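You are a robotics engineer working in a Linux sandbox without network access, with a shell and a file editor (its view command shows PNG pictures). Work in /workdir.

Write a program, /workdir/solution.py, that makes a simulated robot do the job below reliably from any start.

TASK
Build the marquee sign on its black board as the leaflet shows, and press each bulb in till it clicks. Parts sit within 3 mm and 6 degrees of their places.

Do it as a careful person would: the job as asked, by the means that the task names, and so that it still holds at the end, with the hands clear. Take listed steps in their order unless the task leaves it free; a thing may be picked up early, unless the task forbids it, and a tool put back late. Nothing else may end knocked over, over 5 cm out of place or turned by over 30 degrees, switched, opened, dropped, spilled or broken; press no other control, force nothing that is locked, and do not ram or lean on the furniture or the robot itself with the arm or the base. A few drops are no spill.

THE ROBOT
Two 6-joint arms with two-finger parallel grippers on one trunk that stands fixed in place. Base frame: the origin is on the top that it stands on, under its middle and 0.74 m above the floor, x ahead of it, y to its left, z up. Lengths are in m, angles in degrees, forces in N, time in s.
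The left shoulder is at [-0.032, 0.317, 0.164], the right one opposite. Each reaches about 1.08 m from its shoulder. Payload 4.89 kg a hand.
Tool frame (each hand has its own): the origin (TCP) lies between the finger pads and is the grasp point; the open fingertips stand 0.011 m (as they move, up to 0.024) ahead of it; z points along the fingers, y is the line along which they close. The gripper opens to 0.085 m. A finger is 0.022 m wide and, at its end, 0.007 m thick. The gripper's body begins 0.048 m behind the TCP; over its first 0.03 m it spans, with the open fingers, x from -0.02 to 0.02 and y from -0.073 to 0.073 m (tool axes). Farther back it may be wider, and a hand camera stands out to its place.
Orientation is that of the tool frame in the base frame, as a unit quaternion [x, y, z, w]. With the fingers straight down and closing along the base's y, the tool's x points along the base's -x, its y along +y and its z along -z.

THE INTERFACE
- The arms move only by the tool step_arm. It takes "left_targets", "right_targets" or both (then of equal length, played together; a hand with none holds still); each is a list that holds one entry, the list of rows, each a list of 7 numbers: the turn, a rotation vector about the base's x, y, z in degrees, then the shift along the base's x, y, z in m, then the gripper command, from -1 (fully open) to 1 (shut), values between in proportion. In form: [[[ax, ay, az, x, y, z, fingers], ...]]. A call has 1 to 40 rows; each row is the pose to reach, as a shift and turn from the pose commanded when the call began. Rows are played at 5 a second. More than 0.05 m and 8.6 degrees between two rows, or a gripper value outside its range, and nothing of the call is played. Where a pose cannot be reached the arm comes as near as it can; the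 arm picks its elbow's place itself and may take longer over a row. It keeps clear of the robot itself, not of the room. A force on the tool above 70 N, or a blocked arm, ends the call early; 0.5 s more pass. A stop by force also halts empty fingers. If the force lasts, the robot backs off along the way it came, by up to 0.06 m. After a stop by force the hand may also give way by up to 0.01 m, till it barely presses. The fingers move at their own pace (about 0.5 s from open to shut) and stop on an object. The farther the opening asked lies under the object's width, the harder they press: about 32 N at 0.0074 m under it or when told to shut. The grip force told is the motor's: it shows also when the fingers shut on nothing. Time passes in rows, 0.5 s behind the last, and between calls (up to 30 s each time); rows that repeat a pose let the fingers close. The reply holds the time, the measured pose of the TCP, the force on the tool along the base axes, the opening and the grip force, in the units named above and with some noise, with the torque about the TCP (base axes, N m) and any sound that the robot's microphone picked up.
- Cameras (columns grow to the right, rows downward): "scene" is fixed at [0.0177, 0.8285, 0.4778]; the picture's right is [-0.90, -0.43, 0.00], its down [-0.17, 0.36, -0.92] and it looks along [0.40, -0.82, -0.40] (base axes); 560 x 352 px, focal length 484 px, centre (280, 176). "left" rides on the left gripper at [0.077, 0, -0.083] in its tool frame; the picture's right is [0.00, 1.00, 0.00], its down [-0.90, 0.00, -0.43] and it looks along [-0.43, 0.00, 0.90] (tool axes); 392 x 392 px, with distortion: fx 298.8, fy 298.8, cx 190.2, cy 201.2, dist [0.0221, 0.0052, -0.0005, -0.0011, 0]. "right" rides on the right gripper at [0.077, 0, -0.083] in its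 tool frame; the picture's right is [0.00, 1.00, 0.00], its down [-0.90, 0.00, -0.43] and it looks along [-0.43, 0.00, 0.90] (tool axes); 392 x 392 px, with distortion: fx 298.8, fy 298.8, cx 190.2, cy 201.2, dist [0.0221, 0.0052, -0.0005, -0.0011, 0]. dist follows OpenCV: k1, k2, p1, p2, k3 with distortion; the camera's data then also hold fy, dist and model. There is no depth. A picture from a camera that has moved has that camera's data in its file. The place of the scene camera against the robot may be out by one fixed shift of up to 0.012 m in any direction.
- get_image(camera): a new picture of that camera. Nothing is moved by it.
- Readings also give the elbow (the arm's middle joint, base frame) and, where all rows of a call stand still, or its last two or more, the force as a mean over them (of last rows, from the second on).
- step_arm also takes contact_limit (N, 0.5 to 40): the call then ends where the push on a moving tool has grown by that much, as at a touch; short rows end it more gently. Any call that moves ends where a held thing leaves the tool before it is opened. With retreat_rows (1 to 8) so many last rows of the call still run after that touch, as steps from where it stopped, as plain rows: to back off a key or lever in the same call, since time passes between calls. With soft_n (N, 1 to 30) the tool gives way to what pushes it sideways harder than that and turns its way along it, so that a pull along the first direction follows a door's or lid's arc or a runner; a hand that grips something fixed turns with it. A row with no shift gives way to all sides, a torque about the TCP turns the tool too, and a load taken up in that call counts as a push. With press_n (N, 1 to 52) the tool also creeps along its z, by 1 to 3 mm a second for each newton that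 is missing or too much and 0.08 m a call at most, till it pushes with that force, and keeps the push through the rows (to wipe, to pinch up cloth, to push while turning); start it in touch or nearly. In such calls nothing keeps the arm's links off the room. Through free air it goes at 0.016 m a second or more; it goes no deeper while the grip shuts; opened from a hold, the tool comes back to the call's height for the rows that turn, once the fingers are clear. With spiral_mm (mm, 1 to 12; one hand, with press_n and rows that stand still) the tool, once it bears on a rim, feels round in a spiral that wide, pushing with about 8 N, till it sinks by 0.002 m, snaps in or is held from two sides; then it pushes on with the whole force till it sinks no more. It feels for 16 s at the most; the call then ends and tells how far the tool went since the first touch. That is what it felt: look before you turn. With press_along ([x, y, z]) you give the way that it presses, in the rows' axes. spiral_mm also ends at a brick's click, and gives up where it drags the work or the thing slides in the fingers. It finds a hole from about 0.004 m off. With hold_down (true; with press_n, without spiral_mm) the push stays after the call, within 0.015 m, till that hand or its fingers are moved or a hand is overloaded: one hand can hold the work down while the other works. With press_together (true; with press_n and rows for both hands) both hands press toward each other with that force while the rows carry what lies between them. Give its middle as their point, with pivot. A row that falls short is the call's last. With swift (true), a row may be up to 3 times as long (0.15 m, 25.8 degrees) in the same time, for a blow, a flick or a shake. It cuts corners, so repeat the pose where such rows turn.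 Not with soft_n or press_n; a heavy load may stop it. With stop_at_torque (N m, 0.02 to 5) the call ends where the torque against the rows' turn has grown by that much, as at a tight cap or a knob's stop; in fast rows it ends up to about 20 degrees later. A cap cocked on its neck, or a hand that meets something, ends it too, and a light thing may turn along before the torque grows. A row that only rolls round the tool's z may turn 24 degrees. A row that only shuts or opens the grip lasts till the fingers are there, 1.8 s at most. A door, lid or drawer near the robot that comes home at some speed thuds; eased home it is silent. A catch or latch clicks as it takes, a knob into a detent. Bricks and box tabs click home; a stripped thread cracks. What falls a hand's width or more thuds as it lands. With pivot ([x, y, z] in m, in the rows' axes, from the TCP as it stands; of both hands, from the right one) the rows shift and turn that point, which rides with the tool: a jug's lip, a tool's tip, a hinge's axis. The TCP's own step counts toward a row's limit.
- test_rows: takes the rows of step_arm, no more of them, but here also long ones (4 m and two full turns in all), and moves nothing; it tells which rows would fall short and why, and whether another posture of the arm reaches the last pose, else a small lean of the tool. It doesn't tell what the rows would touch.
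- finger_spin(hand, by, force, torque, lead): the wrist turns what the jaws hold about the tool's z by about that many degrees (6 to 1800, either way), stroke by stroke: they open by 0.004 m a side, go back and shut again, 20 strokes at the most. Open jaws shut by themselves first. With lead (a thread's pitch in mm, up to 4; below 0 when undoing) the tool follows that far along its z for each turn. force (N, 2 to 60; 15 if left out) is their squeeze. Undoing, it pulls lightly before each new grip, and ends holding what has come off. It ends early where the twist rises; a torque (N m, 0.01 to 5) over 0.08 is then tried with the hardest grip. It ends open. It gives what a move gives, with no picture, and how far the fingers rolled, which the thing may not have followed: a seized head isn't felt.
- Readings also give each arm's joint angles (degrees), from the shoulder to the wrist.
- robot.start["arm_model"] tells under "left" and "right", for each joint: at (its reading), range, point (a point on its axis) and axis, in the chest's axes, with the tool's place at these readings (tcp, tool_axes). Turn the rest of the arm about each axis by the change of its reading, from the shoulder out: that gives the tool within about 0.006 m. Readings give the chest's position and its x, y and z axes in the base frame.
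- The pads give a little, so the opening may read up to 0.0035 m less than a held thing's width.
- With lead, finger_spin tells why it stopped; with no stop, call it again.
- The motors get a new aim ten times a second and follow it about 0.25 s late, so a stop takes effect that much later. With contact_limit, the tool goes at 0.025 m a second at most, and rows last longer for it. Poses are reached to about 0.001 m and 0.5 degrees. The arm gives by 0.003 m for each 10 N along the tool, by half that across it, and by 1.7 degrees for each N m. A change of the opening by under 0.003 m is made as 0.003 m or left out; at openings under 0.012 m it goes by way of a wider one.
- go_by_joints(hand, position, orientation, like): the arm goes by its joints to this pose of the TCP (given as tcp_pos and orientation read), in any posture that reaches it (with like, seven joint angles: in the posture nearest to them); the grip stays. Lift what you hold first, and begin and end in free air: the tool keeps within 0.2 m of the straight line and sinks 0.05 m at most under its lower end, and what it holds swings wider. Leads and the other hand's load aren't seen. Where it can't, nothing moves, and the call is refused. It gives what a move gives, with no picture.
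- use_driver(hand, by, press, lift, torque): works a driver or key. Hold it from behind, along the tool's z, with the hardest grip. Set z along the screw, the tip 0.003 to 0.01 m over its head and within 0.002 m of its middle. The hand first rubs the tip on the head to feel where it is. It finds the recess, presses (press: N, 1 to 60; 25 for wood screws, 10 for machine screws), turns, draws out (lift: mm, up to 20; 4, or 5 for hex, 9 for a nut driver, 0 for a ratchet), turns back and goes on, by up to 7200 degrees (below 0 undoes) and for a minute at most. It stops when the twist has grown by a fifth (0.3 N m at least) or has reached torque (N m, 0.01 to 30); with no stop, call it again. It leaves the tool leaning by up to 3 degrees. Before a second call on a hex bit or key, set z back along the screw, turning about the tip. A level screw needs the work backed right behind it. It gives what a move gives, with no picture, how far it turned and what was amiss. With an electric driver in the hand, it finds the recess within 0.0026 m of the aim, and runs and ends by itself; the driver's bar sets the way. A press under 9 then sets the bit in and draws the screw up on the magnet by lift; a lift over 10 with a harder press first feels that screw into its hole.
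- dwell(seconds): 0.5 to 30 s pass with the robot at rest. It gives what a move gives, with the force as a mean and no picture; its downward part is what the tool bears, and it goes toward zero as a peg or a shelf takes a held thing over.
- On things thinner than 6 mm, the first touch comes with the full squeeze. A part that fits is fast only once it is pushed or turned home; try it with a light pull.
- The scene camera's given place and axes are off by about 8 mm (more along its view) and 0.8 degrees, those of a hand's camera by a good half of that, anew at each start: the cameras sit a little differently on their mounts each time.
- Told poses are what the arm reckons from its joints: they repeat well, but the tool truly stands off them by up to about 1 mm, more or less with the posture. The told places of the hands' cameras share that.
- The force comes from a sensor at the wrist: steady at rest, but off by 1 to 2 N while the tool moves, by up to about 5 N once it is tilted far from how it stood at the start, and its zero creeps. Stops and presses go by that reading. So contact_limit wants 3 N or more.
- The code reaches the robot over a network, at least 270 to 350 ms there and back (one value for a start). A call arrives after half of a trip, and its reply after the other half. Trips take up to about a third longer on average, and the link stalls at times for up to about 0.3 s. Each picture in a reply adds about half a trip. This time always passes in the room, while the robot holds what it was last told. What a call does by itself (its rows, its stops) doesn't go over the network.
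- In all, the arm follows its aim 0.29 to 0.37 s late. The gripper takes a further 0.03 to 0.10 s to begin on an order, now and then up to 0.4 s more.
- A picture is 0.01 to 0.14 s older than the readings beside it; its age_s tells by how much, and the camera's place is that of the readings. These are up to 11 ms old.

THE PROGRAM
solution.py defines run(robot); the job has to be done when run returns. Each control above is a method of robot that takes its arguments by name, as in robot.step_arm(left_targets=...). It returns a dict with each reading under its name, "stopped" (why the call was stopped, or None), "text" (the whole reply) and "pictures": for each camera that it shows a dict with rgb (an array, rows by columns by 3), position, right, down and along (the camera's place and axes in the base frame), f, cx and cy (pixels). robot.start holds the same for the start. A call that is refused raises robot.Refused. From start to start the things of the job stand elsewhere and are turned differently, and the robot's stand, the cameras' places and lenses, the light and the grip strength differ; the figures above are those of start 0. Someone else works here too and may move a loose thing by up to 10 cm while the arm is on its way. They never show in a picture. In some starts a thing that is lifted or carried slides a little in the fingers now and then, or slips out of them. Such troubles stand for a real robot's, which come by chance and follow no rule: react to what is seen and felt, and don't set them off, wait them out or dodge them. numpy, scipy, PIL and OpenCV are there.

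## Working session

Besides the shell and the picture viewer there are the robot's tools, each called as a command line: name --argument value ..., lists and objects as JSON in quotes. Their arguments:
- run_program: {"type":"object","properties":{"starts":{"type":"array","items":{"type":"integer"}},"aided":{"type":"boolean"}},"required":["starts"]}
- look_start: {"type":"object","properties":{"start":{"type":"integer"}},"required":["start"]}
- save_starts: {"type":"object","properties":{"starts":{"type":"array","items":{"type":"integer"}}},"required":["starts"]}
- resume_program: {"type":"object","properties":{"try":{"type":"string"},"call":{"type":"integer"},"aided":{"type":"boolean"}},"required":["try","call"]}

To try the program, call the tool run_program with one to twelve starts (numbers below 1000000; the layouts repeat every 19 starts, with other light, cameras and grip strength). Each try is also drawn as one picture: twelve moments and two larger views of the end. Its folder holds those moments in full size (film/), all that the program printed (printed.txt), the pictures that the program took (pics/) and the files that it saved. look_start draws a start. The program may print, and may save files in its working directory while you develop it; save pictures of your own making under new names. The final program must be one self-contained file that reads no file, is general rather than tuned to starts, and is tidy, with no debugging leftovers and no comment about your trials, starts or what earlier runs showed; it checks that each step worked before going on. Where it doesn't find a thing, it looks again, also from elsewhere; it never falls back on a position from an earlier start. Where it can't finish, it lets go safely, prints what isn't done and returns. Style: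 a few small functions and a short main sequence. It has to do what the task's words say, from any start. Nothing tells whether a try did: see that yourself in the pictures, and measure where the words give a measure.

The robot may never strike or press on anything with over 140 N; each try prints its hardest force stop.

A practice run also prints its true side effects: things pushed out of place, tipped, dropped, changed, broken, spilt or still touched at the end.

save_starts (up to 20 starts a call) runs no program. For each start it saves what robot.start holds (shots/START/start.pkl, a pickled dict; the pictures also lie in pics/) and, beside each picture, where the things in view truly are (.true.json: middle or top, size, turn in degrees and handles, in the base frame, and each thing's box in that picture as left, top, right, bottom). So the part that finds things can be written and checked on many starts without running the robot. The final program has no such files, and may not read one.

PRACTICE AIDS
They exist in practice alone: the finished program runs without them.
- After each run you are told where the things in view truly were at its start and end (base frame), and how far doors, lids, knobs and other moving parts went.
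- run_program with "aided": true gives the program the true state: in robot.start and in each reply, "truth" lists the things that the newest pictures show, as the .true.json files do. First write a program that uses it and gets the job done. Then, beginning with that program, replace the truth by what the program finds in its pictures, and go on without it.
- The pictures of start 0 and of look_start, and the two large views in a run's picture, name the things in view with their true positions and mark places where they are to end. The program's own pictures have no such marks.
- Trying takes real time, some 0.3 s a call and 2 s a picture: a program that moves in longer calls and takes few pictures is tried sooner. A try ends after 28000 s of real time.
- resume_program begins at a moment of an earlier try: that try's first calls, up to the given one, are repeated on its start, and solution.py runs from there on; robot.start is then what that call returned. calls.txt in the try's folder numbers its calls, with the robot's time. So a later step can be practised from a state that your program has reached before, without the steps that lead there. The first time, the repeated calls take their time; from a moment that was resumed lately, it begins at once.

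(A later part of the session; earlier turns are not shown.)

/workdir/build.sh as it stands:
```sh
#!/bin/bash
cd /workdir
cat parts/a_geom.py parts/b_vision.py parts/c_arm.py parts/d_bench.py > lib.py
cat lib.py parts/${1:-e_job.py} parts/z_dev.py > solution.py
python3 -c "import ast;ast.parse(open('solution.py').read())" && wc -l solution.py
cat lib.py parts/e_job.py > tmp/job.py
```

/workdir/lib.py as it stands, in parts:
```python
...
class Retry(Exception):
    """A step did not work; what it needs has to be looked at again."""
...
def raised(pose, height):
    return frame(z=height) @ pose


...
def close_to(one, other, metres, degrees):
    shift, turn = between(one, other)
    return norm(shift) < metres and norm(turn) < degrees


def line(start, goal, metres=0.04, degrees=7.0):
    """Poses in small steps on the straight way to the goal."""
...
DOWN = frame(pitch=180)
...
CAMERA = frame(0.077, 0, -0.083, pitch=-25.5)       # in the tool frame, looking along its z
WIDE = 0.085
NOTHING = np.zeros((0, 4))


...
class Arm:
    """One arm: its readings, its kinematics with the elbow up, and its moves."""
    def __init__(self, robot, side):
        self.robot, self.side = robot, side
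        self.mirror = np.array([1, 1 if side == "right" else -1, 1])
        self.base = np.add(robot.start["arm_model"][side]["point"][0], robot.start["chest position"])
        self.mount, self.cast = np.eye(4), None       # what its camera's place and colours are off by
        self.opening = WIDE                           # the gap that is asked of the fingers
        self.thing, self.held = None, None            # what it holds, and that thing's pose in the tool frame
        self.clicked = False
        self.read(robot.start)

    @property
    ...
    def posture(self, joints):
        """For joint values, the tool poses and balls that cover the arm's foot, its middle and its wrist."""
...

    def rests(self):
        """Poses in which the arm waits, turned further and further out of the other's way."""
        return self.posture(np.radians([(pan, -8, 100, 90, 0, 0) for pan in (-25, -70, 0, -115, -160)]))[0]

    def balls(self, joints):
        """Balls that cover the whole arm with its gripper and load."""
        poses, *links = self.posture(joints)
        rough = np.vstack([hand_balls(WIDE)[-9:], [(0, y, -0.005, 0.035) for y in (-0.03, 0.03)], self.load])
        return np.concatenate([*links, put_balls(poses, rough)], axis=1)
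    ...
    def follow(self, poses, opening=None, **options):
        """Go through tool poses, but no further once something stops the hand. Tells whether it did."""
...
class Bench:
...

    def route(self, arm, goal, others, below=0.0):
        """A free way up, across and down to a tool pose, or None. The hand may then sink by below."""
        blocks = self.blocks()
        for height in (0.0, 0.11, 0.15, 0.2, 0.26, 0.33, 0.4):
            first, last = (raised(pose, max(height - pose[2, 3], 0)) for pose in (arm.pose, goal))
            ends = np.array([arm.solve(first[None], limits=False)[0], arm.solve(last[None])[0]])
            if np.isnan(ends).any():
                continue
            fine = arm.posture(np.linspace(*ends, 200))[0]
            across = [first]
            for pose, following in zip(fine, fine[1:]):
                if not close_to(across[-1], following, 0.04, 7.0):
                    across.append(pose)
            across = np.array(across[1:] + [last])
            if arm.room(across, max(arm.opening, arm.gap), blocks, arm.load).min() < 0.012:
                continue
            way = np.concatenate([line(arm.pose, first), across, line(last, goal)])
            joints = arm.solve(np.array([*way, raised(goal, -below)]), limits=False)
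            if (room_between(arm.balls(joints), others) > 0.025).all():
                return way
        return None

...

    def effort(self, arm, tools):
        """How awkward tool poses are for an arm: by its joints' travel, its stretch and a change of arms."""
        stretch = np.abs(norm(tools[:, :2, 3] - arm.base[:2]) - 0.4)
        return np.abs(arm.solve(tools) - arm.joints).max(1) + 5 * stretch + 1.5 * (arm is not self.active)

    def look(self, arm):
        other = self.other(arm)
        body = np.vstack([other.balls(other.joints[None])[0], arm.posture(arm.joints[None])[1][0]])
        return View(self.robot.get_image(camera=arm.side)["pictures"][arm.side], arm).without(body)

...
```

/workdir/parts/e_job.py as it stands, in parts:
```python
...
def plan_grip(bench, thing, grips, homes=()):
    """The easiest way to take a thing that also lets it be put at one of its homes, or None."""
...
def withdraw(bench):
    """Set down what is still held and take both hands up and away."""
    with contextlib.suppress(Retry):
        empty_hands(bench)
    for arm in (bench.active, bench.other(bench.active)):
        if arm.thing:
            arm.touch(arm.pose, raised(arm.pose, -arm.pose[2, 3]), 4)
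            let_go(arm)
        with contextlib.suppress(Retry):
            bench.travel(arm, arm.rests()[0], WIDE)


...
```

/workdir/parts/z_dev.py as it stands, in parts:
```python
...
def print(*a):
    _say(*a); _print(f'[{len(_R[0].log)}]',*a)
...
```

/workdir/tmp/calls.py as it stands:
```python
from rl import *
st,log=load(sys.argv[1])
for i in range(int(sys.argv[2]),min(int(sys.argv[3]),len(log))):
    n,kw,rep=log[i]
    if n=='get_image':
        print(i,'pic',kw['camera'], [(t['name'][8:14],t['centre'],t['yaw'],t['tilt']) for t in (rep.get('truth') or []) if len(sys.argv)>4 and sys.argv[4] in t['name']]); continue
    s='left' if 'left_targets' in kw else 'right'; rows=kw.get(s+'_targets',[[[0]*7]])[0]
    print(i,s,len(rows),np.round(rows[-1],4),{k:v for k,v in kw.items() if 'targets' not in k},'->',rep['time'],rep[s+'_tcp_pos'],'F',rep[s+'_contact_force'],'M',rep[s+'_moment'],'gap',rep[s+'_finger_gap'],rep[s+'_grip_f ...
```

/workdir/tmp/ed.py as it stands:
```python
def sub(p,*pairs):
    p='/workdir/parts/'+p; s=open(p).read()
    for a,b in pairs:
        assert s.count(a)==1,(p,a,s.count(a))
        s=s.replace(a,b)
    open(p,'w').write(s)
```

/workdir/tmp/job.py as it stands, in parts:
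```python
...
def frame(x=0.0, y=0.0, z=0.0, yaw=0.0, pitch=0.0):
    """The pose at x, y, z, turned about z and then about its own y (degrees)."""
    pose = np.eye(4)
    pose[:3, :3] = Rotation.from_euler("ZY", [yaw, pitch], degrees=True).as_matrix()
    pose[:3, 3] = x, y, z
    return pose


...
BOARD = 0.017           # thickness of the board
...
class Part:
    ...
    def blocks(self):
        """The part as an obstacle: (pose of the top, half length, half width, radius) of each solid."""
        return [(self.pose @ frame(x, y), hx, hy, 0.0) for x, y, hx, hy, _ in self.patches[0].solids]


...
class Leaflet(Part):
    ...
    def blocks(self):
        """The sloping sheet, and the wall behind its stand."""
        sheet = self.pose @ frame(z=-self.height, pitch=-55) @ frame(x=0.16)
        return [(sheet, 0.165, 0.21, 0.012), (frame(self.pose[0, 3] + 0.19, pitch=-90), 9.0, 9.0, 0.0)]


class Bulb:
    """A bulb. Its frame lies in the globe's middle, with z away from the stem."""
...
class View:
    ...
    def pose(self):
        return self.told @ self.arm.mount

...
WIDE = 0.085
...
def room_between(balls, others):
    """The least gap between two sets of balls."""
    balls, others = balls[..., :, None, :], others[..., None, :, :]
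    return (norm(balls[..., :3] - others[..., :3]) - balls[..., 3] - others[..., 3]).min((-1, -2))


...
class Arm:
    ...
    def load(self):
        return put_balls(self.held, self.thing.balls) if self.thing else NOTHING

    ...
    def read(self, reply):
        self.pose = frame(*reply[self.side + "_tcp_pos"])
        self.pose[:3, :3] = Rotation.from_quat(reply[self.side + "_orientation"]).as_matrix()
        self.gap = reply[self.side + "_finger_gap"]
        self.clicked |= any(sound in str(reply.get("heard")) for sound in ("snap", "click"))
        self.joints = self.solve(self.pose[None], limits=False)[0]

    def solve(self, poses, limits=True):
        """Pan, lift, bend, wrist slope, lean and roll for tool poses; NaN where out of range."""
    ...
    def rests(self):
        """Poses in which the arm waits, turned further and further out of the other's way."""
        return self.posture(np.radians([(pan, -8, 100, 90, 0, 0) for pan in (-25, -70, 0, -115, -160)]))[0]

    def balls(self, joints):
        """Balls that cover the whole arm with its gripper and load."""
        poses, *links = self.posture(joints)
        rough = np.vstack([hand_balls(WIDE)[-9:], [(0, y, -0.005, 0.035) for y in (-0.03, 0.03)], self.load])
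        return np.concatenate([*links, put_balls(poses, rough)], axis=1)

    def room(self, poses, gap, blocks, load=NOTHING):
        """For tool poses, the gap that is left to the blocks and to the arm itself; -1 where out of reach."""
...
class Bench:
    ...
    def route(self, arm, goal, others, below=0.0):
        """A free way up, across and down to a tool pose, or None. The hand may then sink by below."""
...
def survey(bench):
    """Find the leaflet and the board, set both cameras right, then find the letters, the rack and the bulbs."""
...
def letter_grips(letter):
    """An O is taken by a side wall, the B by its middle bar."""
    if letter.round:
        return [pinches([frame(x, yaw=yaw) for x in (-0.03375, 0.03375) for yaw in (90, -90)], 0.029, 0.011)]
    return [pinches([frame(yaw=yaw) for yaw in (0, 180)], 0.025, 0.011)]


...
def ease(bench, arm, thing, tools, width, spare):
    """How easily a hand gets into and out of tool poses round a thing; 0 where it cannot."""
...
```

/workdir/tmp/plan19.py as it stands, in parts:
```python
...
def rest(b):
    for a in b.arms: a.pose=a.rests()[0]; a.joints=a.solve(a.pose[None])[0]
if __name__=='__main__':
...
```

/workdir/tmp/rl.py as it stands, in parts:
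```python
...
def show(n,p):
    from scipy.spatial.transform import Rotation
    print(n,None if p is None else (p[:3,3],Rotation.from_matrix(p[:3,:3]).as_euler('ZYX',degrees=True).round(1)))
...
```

run_program --starts '[24,29]' --aided true

```text
start 24: the program ran to its end; ended at 296 s after 96 calls; force stops 0; side effects: none; picture: runs/011_start24/film.png
truly, at the start (base frame, m): marquee board middle [0.269, 0.092, 0.019], turned 164.0 degrees; marquee letter middle [0.396, 0.324, 0.021], turned -89.0 degrees; marquee letter middle [0.242, 0.322, 0.021], turned -89.0 degrees; marquee letter middle [0.442, 0.511, 0.018], turned -119.0 degrees; globe bulb middle [0.264, -0.176, 0.027], turned -90.0 degrees; globe bulb middle [0.211, -0.146, 0.011], turned 126.0 degrees; globe bulb middle [0.264, -0.292, 0.027], turned -90.0 degrees; globe bulb middle [0.259, -0.119, 0.011], turned -174.0 degrees; globe bulb middle [0.322, -0.234, 0.027], turned -90.0 degrees; globe bulb middle [0.322, -0.292, 0.027], turned -90.0 degrees; globe bulb middle [0.488, -0.182, 0.011], turned -11.0 degrees; globe bulb middle [0.483, -0.272, 0.011], turned 170.0 degrees; globe bulb middle [0.38, -0.292, 0.027], turned -90.0 degrees; globe bulb middle [0.464, -0.08, 0.011], turned 1.0 degrees; globe bulb middle [0.368, -0.124, 0.011], turned 87.0 degrees; globe bulb middle [0.496, -0.305, 0.011], turned -21.0 degrees
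truly, at the end (base frame, m): marquee board middle [0.269, 0.092, 0.019], turned 164.0 degrees; marquee letter middle [0.375, 0.062, 0.026], turned 164.0 degrees; marquee letter middle [0.242, 0.322, 0.021], turned -89.0 degrees; marquee letter middle [0.442, 0.511, 0.018], turned -119.0 degrees; globe bulb middle [0.264, -0.176, 0.027], turned -90.0 degrees; globe bulb middle [0.211, -0.146, 0.011], turned 126.0 degrees; globe bulb middle [0.264, -0.292, 0.027], turned -90.0 degrees; globe bulb middle [0.259, -0.119, 0.011], turned -174.0 degrees; globe bulb middle [0.322, -0.234, 0.027], turned -90.0 degrees; globe bulb middle [0.322, -0.292, 0.027], turned -90.0 degrees; globe bulb middle [0.488, -0.182, 0.011], turned -11.0 degrees; globe bulb middle [0.483, -0.272, 0.011], turned 170.0 degrees; globe bulb middle [0.38, -0.292, 0.027], turned -90.0 degrees; globe bulb middle [0.464, -0.08, 0.011], turned 1.0 degrees; globe bulb middle [0.368, -0.124, 0.011], turned 87.0 degrees; globe bulb middle [0.496, -0.305, 0.011], turned -21.0 degrees
[51] Trouble: there is no free way.
[57] Trouble: no hand can take the purple letter.
[63] Trouble: no hand can take the purple letter.
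[69] Trouble: no hand can take the purple letter.
[75] Trouble: no hand can take the purple letter.
[81] Trouble: no hand can take the purple letter.
[87] Trouble: no hand can take the purple letter.
[93] Trouble: no hand can take the purple letter.
[93] Not done, as one step failed again and again: 2 letters and 12 bulbs are left.
cpu 76 calls 96 pics 40

start 29: the program ran to its end; ended at 87 s after 33 calls; force stops 0; side effects: none; picture: runs/011_start29/film.png
truly, at the start (base frame, m): marquee board middle [0.35, 0.07, 0.019], turned -90.0 degrees; marquee letter middle [0.406, 0.35, 0.021], turned -89.0 degrees; marquee letter middle [0.238, 0.318, 0.021], turned 91.0 degrees; marquee letter middle [0.461, 0.529, 0.018], turned 74.0 degrees; globe bulb middle [0.491, -0.16, 0.011], turned -26.0 degrees; globe bulb middle [0.264, -0.292, 0.027], turned -90.0 degrees; globe bulb middle [0.367, -0.129, 0.011], turned -131.0 degrees; globe bulb middle [0.322, -0.234, 0.027], turned -90.0 degrees; globe bulb middle [0.298, -0.376, 0.011], turned 98.0 degrees; globe bulb middle [0.38, -0.176, 0.027], turned -90.0 degrees; globe bulb middle [0.38, -0.234, 0.027], turned -90.0 degrees; globe bulb middle [0.38, -0.292, 0.027], turned -90.0 degrees; globe bulb middle [0.461, -0.122, 0.011], turned 150.0 degrees; globe bulb middle [0.525, -0.253, 0.011], turned -35.0 degrees; globe bulb middle [0.438, -0.292, 0.027], turned -90.0 degrees; marquee leaflet middle [0.61, 0.07, 0.133], turned -90.0 degrees
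truly, at the end (base frame, m): marquee board middle [0.35, 0.07, 0.019], turned -90.0 degrees; marquee letter middle [0.406, 0.35, 0.021], turned -89.0 degrees; marquee letter middle [0.238, 0.318, 0.021], turned 91.0 degrees; marquee letter middle [0.461, 0.529, 0.018], turned 74.0 degrees; globe bulb middle [0.491, -0.16, 0.011], turned -26.0 degrees; globe bulb middle [0.284, -0.126, 0.011], turned 67.0 degrees; globe bulb middle [0.264, -0.292, 0.027], turned -90.0 degrees; globe bulb middle [0.367, -0.129, 0.011], turned -131.0 degrees; globe bulb middle [0.322, -0.234, 0.027], turned -90.0 degrees; globe bulb middle [0.298, -0.376, 0.011], turned 98.0 degrees; globe bulb middle [0.38, -0.176, 0.027], turned -90.0 degrees; globe bulb middle [0.38, -0.234, 0.027], turned -90.0 degrees; globe bulb middle [0.38, -0.292, 0.027], turned -90.0 degrees; globe bulb middle [0.461, -0.122, 0.011], turned 150.0 degrees; globe bulb middle [0.525, -0.253, 0.011], turned -35.0 degrees; globe bulb middle [0.438, -0.292, 0.027], turned -90.0 degrees
[16] Trouble: there is no place to look from.
[18] Trouble: there is no place to look from.
[20] Trouble: there is no place to look from.
[22] Trouble: there is no place to look from.
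[24] Trouble: there is no place to look from.
[26] Trouble: there is no place to look from.
[28] Trouble: there is no place to look from.
[30] Trouble: there is no place to look from.
[30] Not done, as one step failed again and again: 3 letters and 12 bulbs are left.
cpu 31 calls 33 pics 14
```

```bash
cd /workdir; sed -n 1,40p runs/011_start24/trace.txt | cut -c1-170; head -8 runs/011_start29/trace.txt; cd tmp; python3 calls.py 011_start29 8 18 | cut -c1-200;  python3 calls.py 011_start24 46 53 | cut -c1-200
```

```text
[8] find board [0.2625 0.0885 0.017 ] [164.1   0.    0. ]
[8] find leaflet [0.509 0.063 0.041] [3. 0. 0.]
[17] cal right [ 0.0005  0.0001 -0.0089] [ 0.   0.1 -0.1] board [0.2686 0.0931 0.017 ] [163.6   0.    0. ]
[26] cal left [0.0037 0.005  0.0025] [ 0.3  0.  -0.1] board [0.269  0.0928 0.017 ] [163.8   0.    0. ]
[26] find leaflet [0.518 0.069 0.041] [0. 0. 0.]
[26] find rack [ 0.3509 -0.2337  0.018 ] [-0.1  0.   0. ]
[26] find orange letter [0.3958 0.324  0.0308] [-89.4   8.1  -1.5]
[26] find purple letter [0.24   0.3227 0.0264] [90.7 -0.4  0. ]
[28] find green letter [0.442  0.5131 0.0233] [60.9  9.7 -1.2]
[28] survey bulbs 10 upright 5
[30]    track orange letter share 0.85 n 218 moved [-0.4  0.5 -2.2] [-7.3 -1.8 -0.1]
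[30] take orange letter left ease 0.0058 w 0.0250 sp 0.012 at [0.3954 0.3245 0.0286] [-89.4   0.7   0.3] known 10
[32]    take orange letter share 0.79 n 169 moved [ 0.1 -0.1  0.6] [-0.4  0.1  0.1]
[37]    bring orange letter share 0.76 n 110 moved [-0.  -0.1  0.4] [0.2 0.4 0.1]
[37]    bring board share 0.87 n 79 moved [ 0.4 -0.4  0.5] [0.  0.1 0. ]
[39]    bring orange letter share 0.78 n 110 moved [-0.3  0.2 -0.1] [-0.2 -0.   0. ]
[39]    bring board share 0.81 n 47 moved [ 0.5 -0.4  0.2] [-0.  -0.1 -0. ]
[40] let_go [0.3749 0.062  0.0347] [163.7   0.1   0.1] gap 0.0247
[44]    track orange letter share 0.72 n 218 moved [ 0.3 -0.3  1.1] [ 0.4  3.2 -0.3]
[44]    track board share 0.99 n 400 moved [ 0.1 -0.3  0.4] [ 0. -0.  0.]
[46]    track purple letter share 1.00 n 191 moved [ 1.5 -0.   1.9] [-0.4  0.1  0. ]
[46] take purple letter right ease 0.0047 w 0.0290 sp 0.012 at [0.2415 0.3227 0.0283] [90.7 -0.   0.1] known 10
[51] Trouble: there is no free way.
[51] recover 
[53]    track board share 0.98 n 633 moved [-0.7  0.5  0.1] [ 0.  -0.  -0.2]
[55]    track rack share 1.00 n 193 moved [-0.1  0.2 -0.1] [ 0. -0. -0.]
[57]    track purple letter share 0.95 n 191 moved [-0.5  0.5 -0.3] [ 1.4 -0.2 -0.1]
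[57] Trouble: no hand can take the purple letter.
[57] recover 
[59]    track board share 0.98 n 633 moved [ 0.1  0.5 -0. ] [ 0. -0. -0.]
[61]    track rack share 0.99 n 193 moved [ 0.   0.2 -0.2] [-0. -0.  0.]
[63]    track purple letter share 0.96 n 191 moved [-0.2  0.1  0. ] [-0.1 -0.  -0. ]
[63] Trouble: no hand can take the purple letter.
[63] recover 
[65]    track board share 0.98 n 633 moved [ 0.3 -0.3 -0.1] [ 0. -0. -0.]
[67]    track rack share 0.99 n 194 moved [-0.  -0.  -0.1] [-0. -0.  0.]
[69]    track purple letter share 0.96 n 191 moved [0.1 0.1 0. ] [-0.5 -0.  -0. ]
[69] Trouble: no hand can take the purple letter.
[69] recover 
[71]    track board share 0.98 n 633 moved [-0.2 -0.1 -0.1] [ 0. -0.  0.]
[8] find board [0.3503 0.0705 0.017 ] [-89.7   0.    0. ]
[8] find leaflet [0.512 0.072 0.041] [0. 0. 0.]
[16] cal left [ 0.001  -0.0008  0.0025] [ 0.4 -0.2 -0. ] board [0.3498 0.0698 0.017 ] [-90.2   0.    0. ]
[16] Trouble: there is no place to look from.
[18] find board [0.3501 0.0696 0.017 ] [-90.2   0.    0. ]
[18] Trouble: there is no place to look from.
[20] find board [0.3501 0.0696 0.017 ] [-90.2   0.    0. ]
[20] Trouble: there is no place to look from.
8 left 10 [ -0.1414  -0.2375 -40.2234   0.1225  -0.1518  -0.1233  -1.    ] {} -> 21.2 [0.3765, -0.0014, 0.2486] F [0.4, 0.7, -0.3] M [-0.09, 0.1, 0.04] gap 0.0851 0.1  
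9 pic left []
10 left 13 [ -3.5727 -20.5662  59.65    -0.0549   0.0615  -0.0491  -1.    ] {} -> 25.8 [0.3214, 0.0604, 0.1994] F [0.0, -0.1, -0.5] M [0.01, -0.02, 0.02] gap 0.0851 0.0  
11 pic left []
12 left 13 [ -2.6049 -15.349  -59.5847  -0.0301   0.1094  -0.014   -1.    ] {} -> 30.5 [0.2918, 0.1695, 0.1856] F [-0.3, -0.1, 0.4] M [0.0, -0.07, -0.01] gap 0.0851 0.0  
13 pic left []
14 left 15 [ 16.0478   2.9012 -79.9827   0.0737  -0.0726   0.0139  -1.    ] {} -> 35.5 [0.3648, 0.0974, 0.1991] F [-0.3, 0.5, -0.2] M [-0.08, -0.05, -0.01] gap 0.0851 0.0  
15 pic left []
16 left 8 [ 15.3772 -12.8018 -19.3135  -0.0408  -0.0493   0.1328  -1.    ] {} -> 41.5 [0.3242, 0.0477, 0.3323] F [0.2, -0.6, -0.8] M [0.08, -0.01, 0.05] gap 0.0851 0.1  
17 pic left []
46 left 25 [-25.0144 -22.5895 142.0314   0.2854   0.1876   0.2103  -1.    ] {} -> 128.2 [0.5094, 0.4815, 0.3288] F [-0.3, -0.4, -0.1] M [0.04, -0.04, -0.01] gap 0.0853 0.0  
47 left 2 [ 0.1119  0.0248 -0.07   -0.0006 -0.0001  0.0005 -1.    ] {} -> 129.6 [0.5083, 0.4812, 0.3296] F [-0.2, -0.2, -0.5] M [0.01, -0.02, -0.01] gap 0.0853 0.0  
48 right 25 [11.0267 20.7026  4.5119 -0.1647  0.7481 -0.1673 -1.    ] {} -> 135.7 [0.3442, 0.2661, 0.162] F [0.2, -0.6, 0.7] M [0.09, -0.04, -0.06] gap 0.0853 0.1  
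49 right 5 [-1.4061  2.8729  0.8708 -0.0709  0.045  -0.0217 -1.    ] {} -> 137.7 [0.2733, 0.3111, 0.1402] F [0.5, 0.1, 1.0] M [-0.03, -0.03, -0.03] gap 0.0853 0.0  
50 pic right []
51 right 10 [-0.253  -0.1568 -0.1058  0.0275 -0.2302  0.0987 -1.    ] {} -> 142.9 [0.3009, 0.0812, 0.2394] F [0.0, 0.0, 0.1] M [0.02, -0.01, -0.06] gap 0.0853 0.1  
52 pic right []
```

```bash
cd /workdir/tmp && cat > state.py <<'E'
from rl import *
from job import *
def state(run,call,survey=True):
    st,log=load(run)
    class R: pass
    r=R(); r.start=st; b=Bench(r)
    for n,kw,rep in log[:call]:
        if 'left_tcp_pos' in rep:
            for a in b.arms: a.read(rep)
    if survey:
        S=pickle.load(open(glob.glob(f'/workdir/runs/{run}*')[0]+'/survey.pkl','rb'))
        for p,q in zip((b.board,b.rack,b.leaflet,*b.letters),S['parts']): p.pose=q
        b.bulbs=[Bulb(p) for p in S['bulbs']]
    return b
E
python3 - <<'E'
from state import *
b=state('011_start29',16,False); b.board.pose=frame(0.35,0.07,BOARD,-90); b.leaflet.pose=frame(0.512,0.072,0.041)
L,R=b.arms
for a in b.arms: show(a.side,a.pose); print(np.degrees(a.joints).round())
for rest in L.rests():
    w=b.route(L,rest,R.balls(R.joints[None])[0]); print('left retreat',rest[:3,3],None if w is None else len(w),room_between(L.balls(L.solve(rest[None])),R.balls(R.joints[None])[0]))
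print(R.room(R.pose[None],WIDE,b.blocks()))
for p in R.rests(): print(b.route(R,p,L.balls(L.joints[None])[0]) is not None)
print('---24')
b=state('011_start24',51); L,R=b.arms; l=b.letters[1]; b.letters[0].pose=b.board.pose@b.letters[0].homes[0]; b.mounted=[b.letters[0]]
(g,w),=letter_grips(l); tools=l.pose@g
for a in b.arms:
    print(a.side,ease(b,a,l,tools,w,0.012),np.degrees(a.solve(tools,False)).round())
for t in tools:
    for back in (0.045,0):
        j=R.solve((t@frame(z=-back))[None],False)
        print(t[:3,3],[round(float(room_between(R.balls(j),L.balls(L.solve(r[None]))[0])[0]),3) for r in L.rests()])
E
```

```text
left (array([0.3648, 0.0974, 0.1991]), array([ 59.6,  -5.6, 179.8]))
[ 32.  -4. 117.  90.  -6. -88.]
right (array([ 0.6494, -0.4681,  0.3704]), array([180.,   0., 180.]))
[-18.  12.  74.  90.   0. -18.]
left retreat [0.5087 0.4814 0.3291] 25 [0.4227]
left retreat [0.3339 0.7807 0.3291] 31 [0.5002]
left retreat [0.4926 0.286  0.3291] 21 [0.4097]
left retreat [-0.0014  0.8687  0.3291] 42 [0.5654]
left retreat [-0.3007  0.6939  0.3291] 52 [0.5654]
[-0.0154]
True
False
False
False
False
---24
left [0. 0. 0. 0.] [[  -0.  -33.  161.   90.   -0. -180.]
 [  -0.  -33.  161.   90.   -0.    0.]
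 [ -24.  -49.  163.   90.   -0.  156.]
 [ -24.  -49.  163.   90.   -0.  -24.]]
right [0.0054 0.0056 0.0053 0.0056] [[  65.   42.   80.   90.    0. -116.]
 [  65.   42.   80.   90.    0.   64.]
 [  67.   50.   64.   90.    0. -113.]
 [  67.   50.   64.   90.    0.   67.]]
[0.2404 0.2889 0.0386] [-0.013, -0.046, 0.052, 0.061, 0.101]
[0.2404 0.2889 0.0386] [-0.011, -0.023, 0.053, 0.071, 0.101]
[0.2404 0.2889 0.0386] [-0.055, -0.046, 0.008, 0.061, 0.07]
[0.2404 0.2889 0.0386] [-0.051, -0.023, 0.01, 0.07, 0.07]
[0.2397 0.3564 0.0391] [0.008, -0.068, 0.052, -0.0, 0.062]
[0.2397 0.3564 0.0391] [0.004, -0.074, 0.053, 0.016, 0.062]
[0.2397 0.3564 0.0391] [-0.027, -0.06, 0.007, -0.0, 0.023]
[0.2397 0.3564 0.0391] [-0.025, -0.074, 0.009, 0.012, 0.023]
```

```bash
cd /workdir/tmp && python3 - <<'E'
from ed import sub
s=open('/workdir/parts/d_bench.py').read()
old=s[s.index("    def route(self"):s.index("    def effort(self")]
sub('d_bench.py',(old,'''    def route(self, arm, start, goal, waiting, below=0.0):
        """A free way up, across and down between two tool poses, or None.

        The other hand is at the waiting pose meanwhile. At the goal, the hand may go on to sink by below.
        """
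        blocks, other = self.blocks(), self.other(arm)
        others = other.balls(waiting[None])[0]
        if start is goal or not room_between(arm.balls(np.array([goal, raised(goal, -below)])), others).min() > 0.025:
            return [] if start is goal else None
        for height in (0.0, 0.11, 0.15, 0.2, 0.26, 0.33, 0.4):
            across = arm.swing(*(raised(pose, max(height - pose[2, 3], 0)) for pose in (start, goal)))
            rooms = arm.room(across, max(arm.opening, arm.gap), blocks, arm.load)
            escape = rooms[0] - 0.004 + 0.004 * np.arange(len(rooms)) if rooms[0] < 0.012 and height > 0.1 else 1
            if (rooms >= np.minimum(escape, 0.012)).all() and rooms[-1] >= 0.012:
                way = np.concatenate([line(start, across[0]), across[1:], line(across[-1], goal)])
                if room_between(arm.balls(way), others).min() > 0.025:
                    return way
        return None

    def ways(self, arm, goal, below=0.05):
        """Three ways or None: for an arm to make room, for the other to make room, and on to the goal."""
        other = self.other(arm)
        for detour, rest in itertools.product((arm.pose, arm.rests[0]), (other.pose, *other.rests)):
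            legs = ((arm, detour, goal, rest, below), (other, other.pose, rest, detour),
                    (arm, arm.pose, detour, other.pose))
            ways = list(itertools.takewhile(lambda way: way is not None, (self.route(*leg) for leg in legs)))
            if len(ways) == 3:
                return ways[::-1]
        return None

    def travel(self, arm, goal, opening=None, below=0.05):
        ways = self.ways(arm, goal, below)
        if ways is None:
            raise Retry("there is no free way")
        self.active = arm
        stopped = arm.follow(ways[0]) or self.other(arm).follow(ways[1]) or arm.follow(ways[2], opening)
        if stopped or not close_to(arm.pose, goal, 0.005, 3):
            raise Retry("the hand did not get there")

'''),
("other.balls(other.joints[None])[0], arm.posture","other.balls(other.pose[None])[0], arm.posture"))
sub('c_arm.py',
('''    def rests(self):
        """Poses in which the arm waits, turned further and further out of the other's way."""
        return self.posture(np.radians([(pan, -8, 100, 90, 0, 0) for pan in (-25, -70, 0, -115, -160)]))[0]

    def balls(self, joints):
        """Balls that cover the whole arm with its gripper and load."""
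        poses, *links = self.posture(joints)
''','''    def swing(self, start, goal):
        """Tool poses in small steps from one to another, with all joints turning evenly."""
        ends = self.solve(np.array([start, goal]), limits=False)
        fine, poses = self.posture(np.linspace(*ends, 200))[0], [start]
        for pose, following in zip(fine, fine[1:]) if np.isfinite(ends).all() else ():
            if not close_to(poses[-1], following, 0.04, 7.0):
                poses.append(pose)
        return np.array(poses + [goal])

    def balls(self, poses):
        """For tool poses, balls that cover the whole arm with its gripper and load."""
        _, *links = self.posture(self.solve(poses, limits=False))
'''),
('''        self.clicked = False
''','''        self.clicked = False
        self.rests = list(self.posture(np.radians([(pan, -8, 100, 90, 0, 0) for pan in WAITING_PANS]))[0])
'''),
('''WIDE = 0.085
''','''WIDE = 0.085
WAITING_PANS = (-25, -70, 0, 15, -115, -160)        # the arm waits at the first at which it is out of the way
'''))
sub('e_job.py',("arm.rests()[0]","arm.rests[0]"))
E
sed -i 's/a.rests()\[0\]/a.rests[0].copy()/' plan19.py; cd .. && ./build.sh && cd tmp && python3 - <<'E'
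from state import *
b=state('011_start29',16,False); b.board.pose=frame(0.35,0.07,BOARD,-90); b.leaflet.pose=frame(0.512,0.072,0.041)
L,R=b.arms; t=time.time()
w=b.ways(R,frame(0.35,0.0,0.25)@DOWN); print(w and [len(x) for x in w],time.time()-t)
b=state('011_start24',51); L,R=b.arms; l=b.letters[1]; b.letters[0].pose=b.board.pose@b.letters[0].homes[0]; b.mounted=[b.letters[0]]
p=plan_grip(b,l,letter_grips(l),b.board.pose@l.homes); print(p.arm.side,p.ease,[len(x) for x in b.ways(p.arm,l.pose@p.grip@frame(z=-0.045))],time.time()-t)
E
cd /workdir; cat > parts/e_test.py <<'E'
def run(robot):
    for side,sg in (("left",1),("right",-1)):
        arm=Arm(robot,side)
        for yaw in (70,130):
            T=frame(0.3,sg*0.5,0.55,sg*yaw,100)@frame(yaw=180)
            try:
                robot.go_by_joints(hand=side,position=list(map(float,T[:3,3])),orientation=list(map(float,Rotation.from_matrix(T[:3,:3]).as_quat())))
                robot.get_image(camera=side)
            except robot.Refused as e: print(e)
E
cat lib.py parts/e_test.py > solution.py
```

```text
1297 solution.py
[0, 25, 18] 0.06360054016113281
right 0.004650589976321003 [28, 21, 28] 3.246068000793457
```

resume_program --try "011_start29" --call 2

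```text
start 29: the program ran to its end; ended at 26 s after 7 calls; force stops 0; side effects: none; picture: runs/012_start29/film.png
truly, at the start (base frame, m): marquee board middle [0.35, 0.07, 0.019], turned -90.0 degrees; marquee letter middle [0.406, 0.35, 0.021], turned -89.0 degrees; marquee letter middle [0.238, 0.318, 0.021], turned 91.0 degrees; marquee letter middle [0.461, 0.529, 0.018], turned 74.0 degrees; globe bulb middle [0.491, -0.16, 0.011], turned -26.0 degrees; globe bulb middle [0.264, -0.292, 0.027], turned -90.0 degrees; globe bulb middle [0.367, -0.129, 0.011], turned -131.0 degrees; globe bulb middle [0.322, -0.234, 0.027], turned -90.0 degrees; globe bulb middle [0.298, -0.376, 0.011], turned 98.0 degrees; globe bulb middle [0.38, -0.176, 0.027], turned -90.0 degrees; globe bulb middle [0.38, -0.234, 0.027], turned -90.0 degrees; globe bulb middle [0.38, -0.292, 0.027], turned -90.0 degrees; globe bulb middle [0.461, -0.122, 0.011], turned 150.0 degrees; globe bulb middle [0.525, -0.253, 0.011], turned -35.0 degrees; globe bulb middle [0.438, -0.292, 0.027], turned -90.0 degrees; marquee leaflet middle [0.61, 0.07, 0.133], turned -90.0 degrees
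truly, at the end (base frame, m): marquee board middle [0.35, 0.07, 0.019], turned -90.0 degrees; marquee letter middle [0.406, 0.35, 0.021], turned -89.0 degrees; marquee letter middle [0.238, 0.318, 0.021], turned 91.0 degrees; marquee letter middle [0.461, 0.529, 0.018], turned 74.0 degrees; globe bulb middle [0.491, -0.16, 0.011], turned -26.0 degrees; globe bulb middle [0.264, -0.292, 0.027], turned -90.0 degrees; globe bulb middle [0.367, -0.129, 0.011], turned -131.0 degrees; globe bulb middle [0.322, -0.234, 0.027], turned -90.0 degrees; globe bulb middle [0.298, -0.376, 0.011], turned 98.0 degrees; globe bulb middle [0.38, -0.176, 0.027], turned -90.0 degrees; globe bulb middle [0.38, -0.234, 0.027], turned -90.0 degrees; globe bulb middle [0.38, -0.292, 0.027], turned -90.0 degrees; globe bulb middle [0.461, -0.122, 0.011], turned 150.0 degrees; globe bulb middle [0.525, -0.253, 0.011], turned -35.0 degrees; globe bulb middle [0.438, -0.292, 0.027], turned -90.0 degrees
it found no way there; nothing moved
```

```bash
cd /workdir && ls runs/012_start29/pics | head; python3 - <<'E'
import cv2,glob,numpy as np
f=sorted(glob.glob('runs/012_start29/pics/*.png'))[-3:]; print(f)
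cv2.imwrite('tmp/v.png',np.hstack([cv2.resize(cv2.imread(x),(392,392)) for x in f]))
import pickle
for s in (0,3,7,12): print(pickle.load(open(f'shots/{s}/start.pkl','rb'))['pictures']['scene']['position'])
E
./build.sh
```

```text
005_left.json
005_left.png
008_left.json
008_left.png
011_right.json
011_right.png
['runs/012_start29/pics/005_left.png', 'runs/012_start29/pics/008_left.png', 'runs/012_start29/pics/011_right.png']
[0.0177 0.8285 0.4778]
[0.0318 0.1238 1.1474]
[ 0.0701 -0.0794  1.1167]
[-0.0079  0.0032  1.1584]
1297 solution.py
```

View /workdir/tmp/v.png

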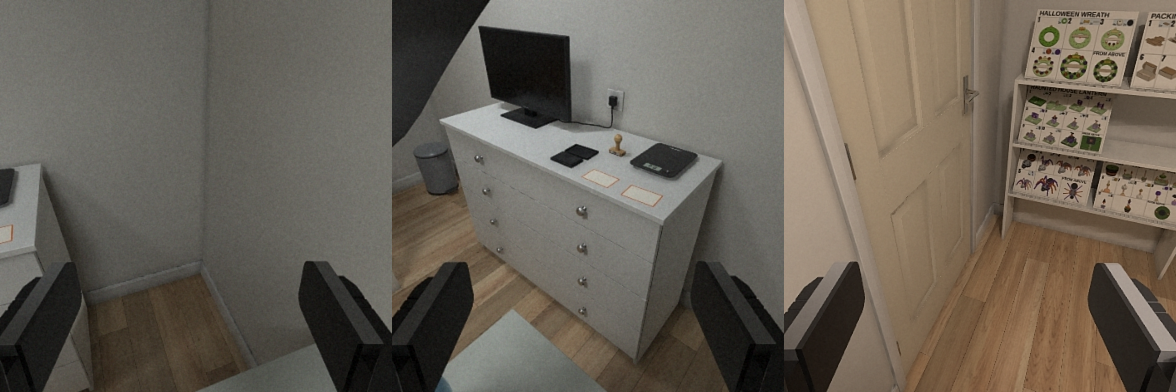

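run_program --starts '[24,29]' --aided true

```text
start 24: the program ran to its end; ended at 271 s after 102 calls; force stops 0; side effects: none; picture: runs/013_start24/film.png
truly, at the start (base frame, m): marquee board middle [0.269, 0.092, 0.019], turned 164.0 degrees; marquee letter middle [0.396, 0.324, 0.021], turned -89.0 degrees; marquee letter middle [0.242, 0.322, 0.021], turned -89.0 degrees; marquee letter middle [0.442, 0.511, 0.018], turned -119.0 degrees; globe bulb middle [0.264, -0.176, 0.027], turned -90.0 degrees; globe bulb middle [0.211, -0.146, 0.011], turned 126.0 degrees; globe bulb middle [0.264, -0.292, 0.027], turned -90.0 degrees; globe bulb middle [0.259, -0.119, 0.011], turned -174.0 degrees; globe bulb middle [0.322, -0.234, 0.027], turned -90.0 degrees; globe bulb middle [0.322, -0.292, 0.027], turned -90.0 degrees; globe bulb middle [0.488, -0.182, 0.011], turned -11.0 degrees; globe bulb middle [0.483, -0.272, 0.011], turned 170.0 degrees; globe bulb middle [0.38, -0.292, 0.027], turned -90.0 degrees; globe bulb middle [0.464, -0.08, 0.011], turned 1.0 degrees; globe bulb middle [0.368, -0.124, 0.011], turned 87.0 degrees; globe bulb middle [0.496, -0.305, 0.011], turned -21.0 degrees
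truly, at the end (base frame, m): marquee board middle [0.269, 0.092, 0.019], turned 164.0 degrees; marquee letter middle [0.375, 0.062, 0.026], turned 164.0 degrees; marquee letter middle [0.269, 0.092, 0.026], turned 164.0 degrees; marquee letter middle [0.163, 0.123, 0.026], turned 163.0 degrees; globe bulb middle [0.264, -0.176, 0.027], turned -90.0 degrees; globe bulb middle [0.211, -0.146, 0.011], turned 126.0 degrees; globe bulb middle [0.394, 0.007, 0.046], turned -48.0 degrees; globe bulb middle [0.259, -0.119, 0.011], turned -174.0 degrees; globe bulb middle [0.488, -0.182, 0.011], turned -11.0 degrees; globe bulb middle [0.483, -0.272, 0.011], turned 170.0 degrees; globe bulb middle [0.38, -0.292, 0.027], turned -90.0 degrees; globe bulb middle [0.464, -0.08, 0.011], turned 1.0 degrees; globe bulb middle [0.368, -0.124, 0.011], turned 87.0 degrees; globe bulb middle [0.496, -0.305, 0.011], turned -21.0 degrees; marquee leaflet middle [0.614, 0.068, 0.133], turned -88.0 degrees; marquee fittings board middle [0.35, -0.234, 0.009], turned -90.0 degrees
[102] Trouble: no bulb is to be found where a hand can take it.
[102] Trouble: there is no place to look from.
[102] Trouble: there is no place to look from.
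[102] Trouble: there is no place to look from.
[102] Trouble: there is no place to look from.
[102] Trouble: there is no place to look from.
[102] Trouble: there is no place to look from.
[102] Trouble: there is no place to look from.
[102] Not done, as one step failed again and again: 0 letters and 11 bulbs are left.
cpu 664 calls 102 pics 32

start 29: the program ran to its end; ended at 5012 s after 2012 calls; force stops 0; side effects: none; picture: runs/013_start29/film.png
truly, at the start (base frame, m): marquee board middle [0.35, 0.07, 0.019], turned -90.0 degrees; marquee letter middle [0.406, 0.35, 0.021], turned -89.0 degrees; marquee letter middle [0.238, 0.318, 0.021], turned 91.0 degrees; marquee letter middle [0.461, 0.529, 0.018], turned 74.0 degrees; globe bulb middle [0.491, -0.16, 0.011], turned -26.0 degrees; globe bulb middle [0.264, -0.292, 0.027], turned -90.0 degrees; globe bulb middle [0.367, -0.129, 0.011], turned -131.0 degrees; globe bulb middle [0.322, -0.234, 0.027], turned -90.0 degrees; globe bulb middle [0.298, -0.376, 0.011], turned 98.0 degrees; globe bulb middle [0.38, -0.176, 0.027], turned -90.0 degrees; globe bulb middle [0.38, -0.234, 0.027], turned -90.0 degrees; globe bulb middle [0.38, -0.292, 0.027], turned -90.0 degrees; globe bulb middle [0.461, -0.122, 0.011], turned 150.0 degrees; globe bulb middle [0.525, -0.253, 0.011], turned -35.0 degrees; globe bulb middle [0.438, -0.292, 0.027], turned -90.0 degrees; marquee leaflet middle [0.61, 0.07, 0.133], turned -90.0 degrees
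truly, at the end (base frame, m): marquee board middle [0.35, 0.07, 0.019], turned -90.0 degrees; marquee letter middle [0.35, 0.18, 0.026], turned -90.0 degrees; marquee letter middle [0.35, 0.07, 0.026], turned 90.0 degrees; marquee letter middle [0.35, -0.04, 0.026], turned 90.0 degrees; globe bulb middle [0.35, -0.074, 0.046], turned -89.0 degrees; globe bulb middle [0.399, -0.04, 0.046], turned 133.0 degrees; globe bulb middle [0.397, 0.213, 0.046], turned -19.0 degrees; globe bulb middle [0.377, 0.146, 0.046], turned -28.0 degrees; globe bulb middle [0.323, 0.146, 0.046], turned -66.0 degrees; globe bulb middle [0.399, 0.07, 0.046], turned -66.0 degrees; marquee parts board middle [0.327, 0.411, 0.006], turned -89.0 degrees; marquee fittings board middle [0.351, -0.234, 0.009], turned -90.0 degrees
[531] Trouble: no bulb is to be found where a hand can take it.
[777] Trouble: no bulb is to be found where a hand can take it.
[1023] Trouble: no bulb is to be found where a hand can take it.
[1269] Trouble: no bulb is to be found where a hand can take it.
[1515] Trouble: no bulb is to be found where a hand can take it.
[1775] Trouble: the fingers did not get hold of the bulb.
[2009] The sign is built.
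cpu 542 calls 2012 pics 397
```

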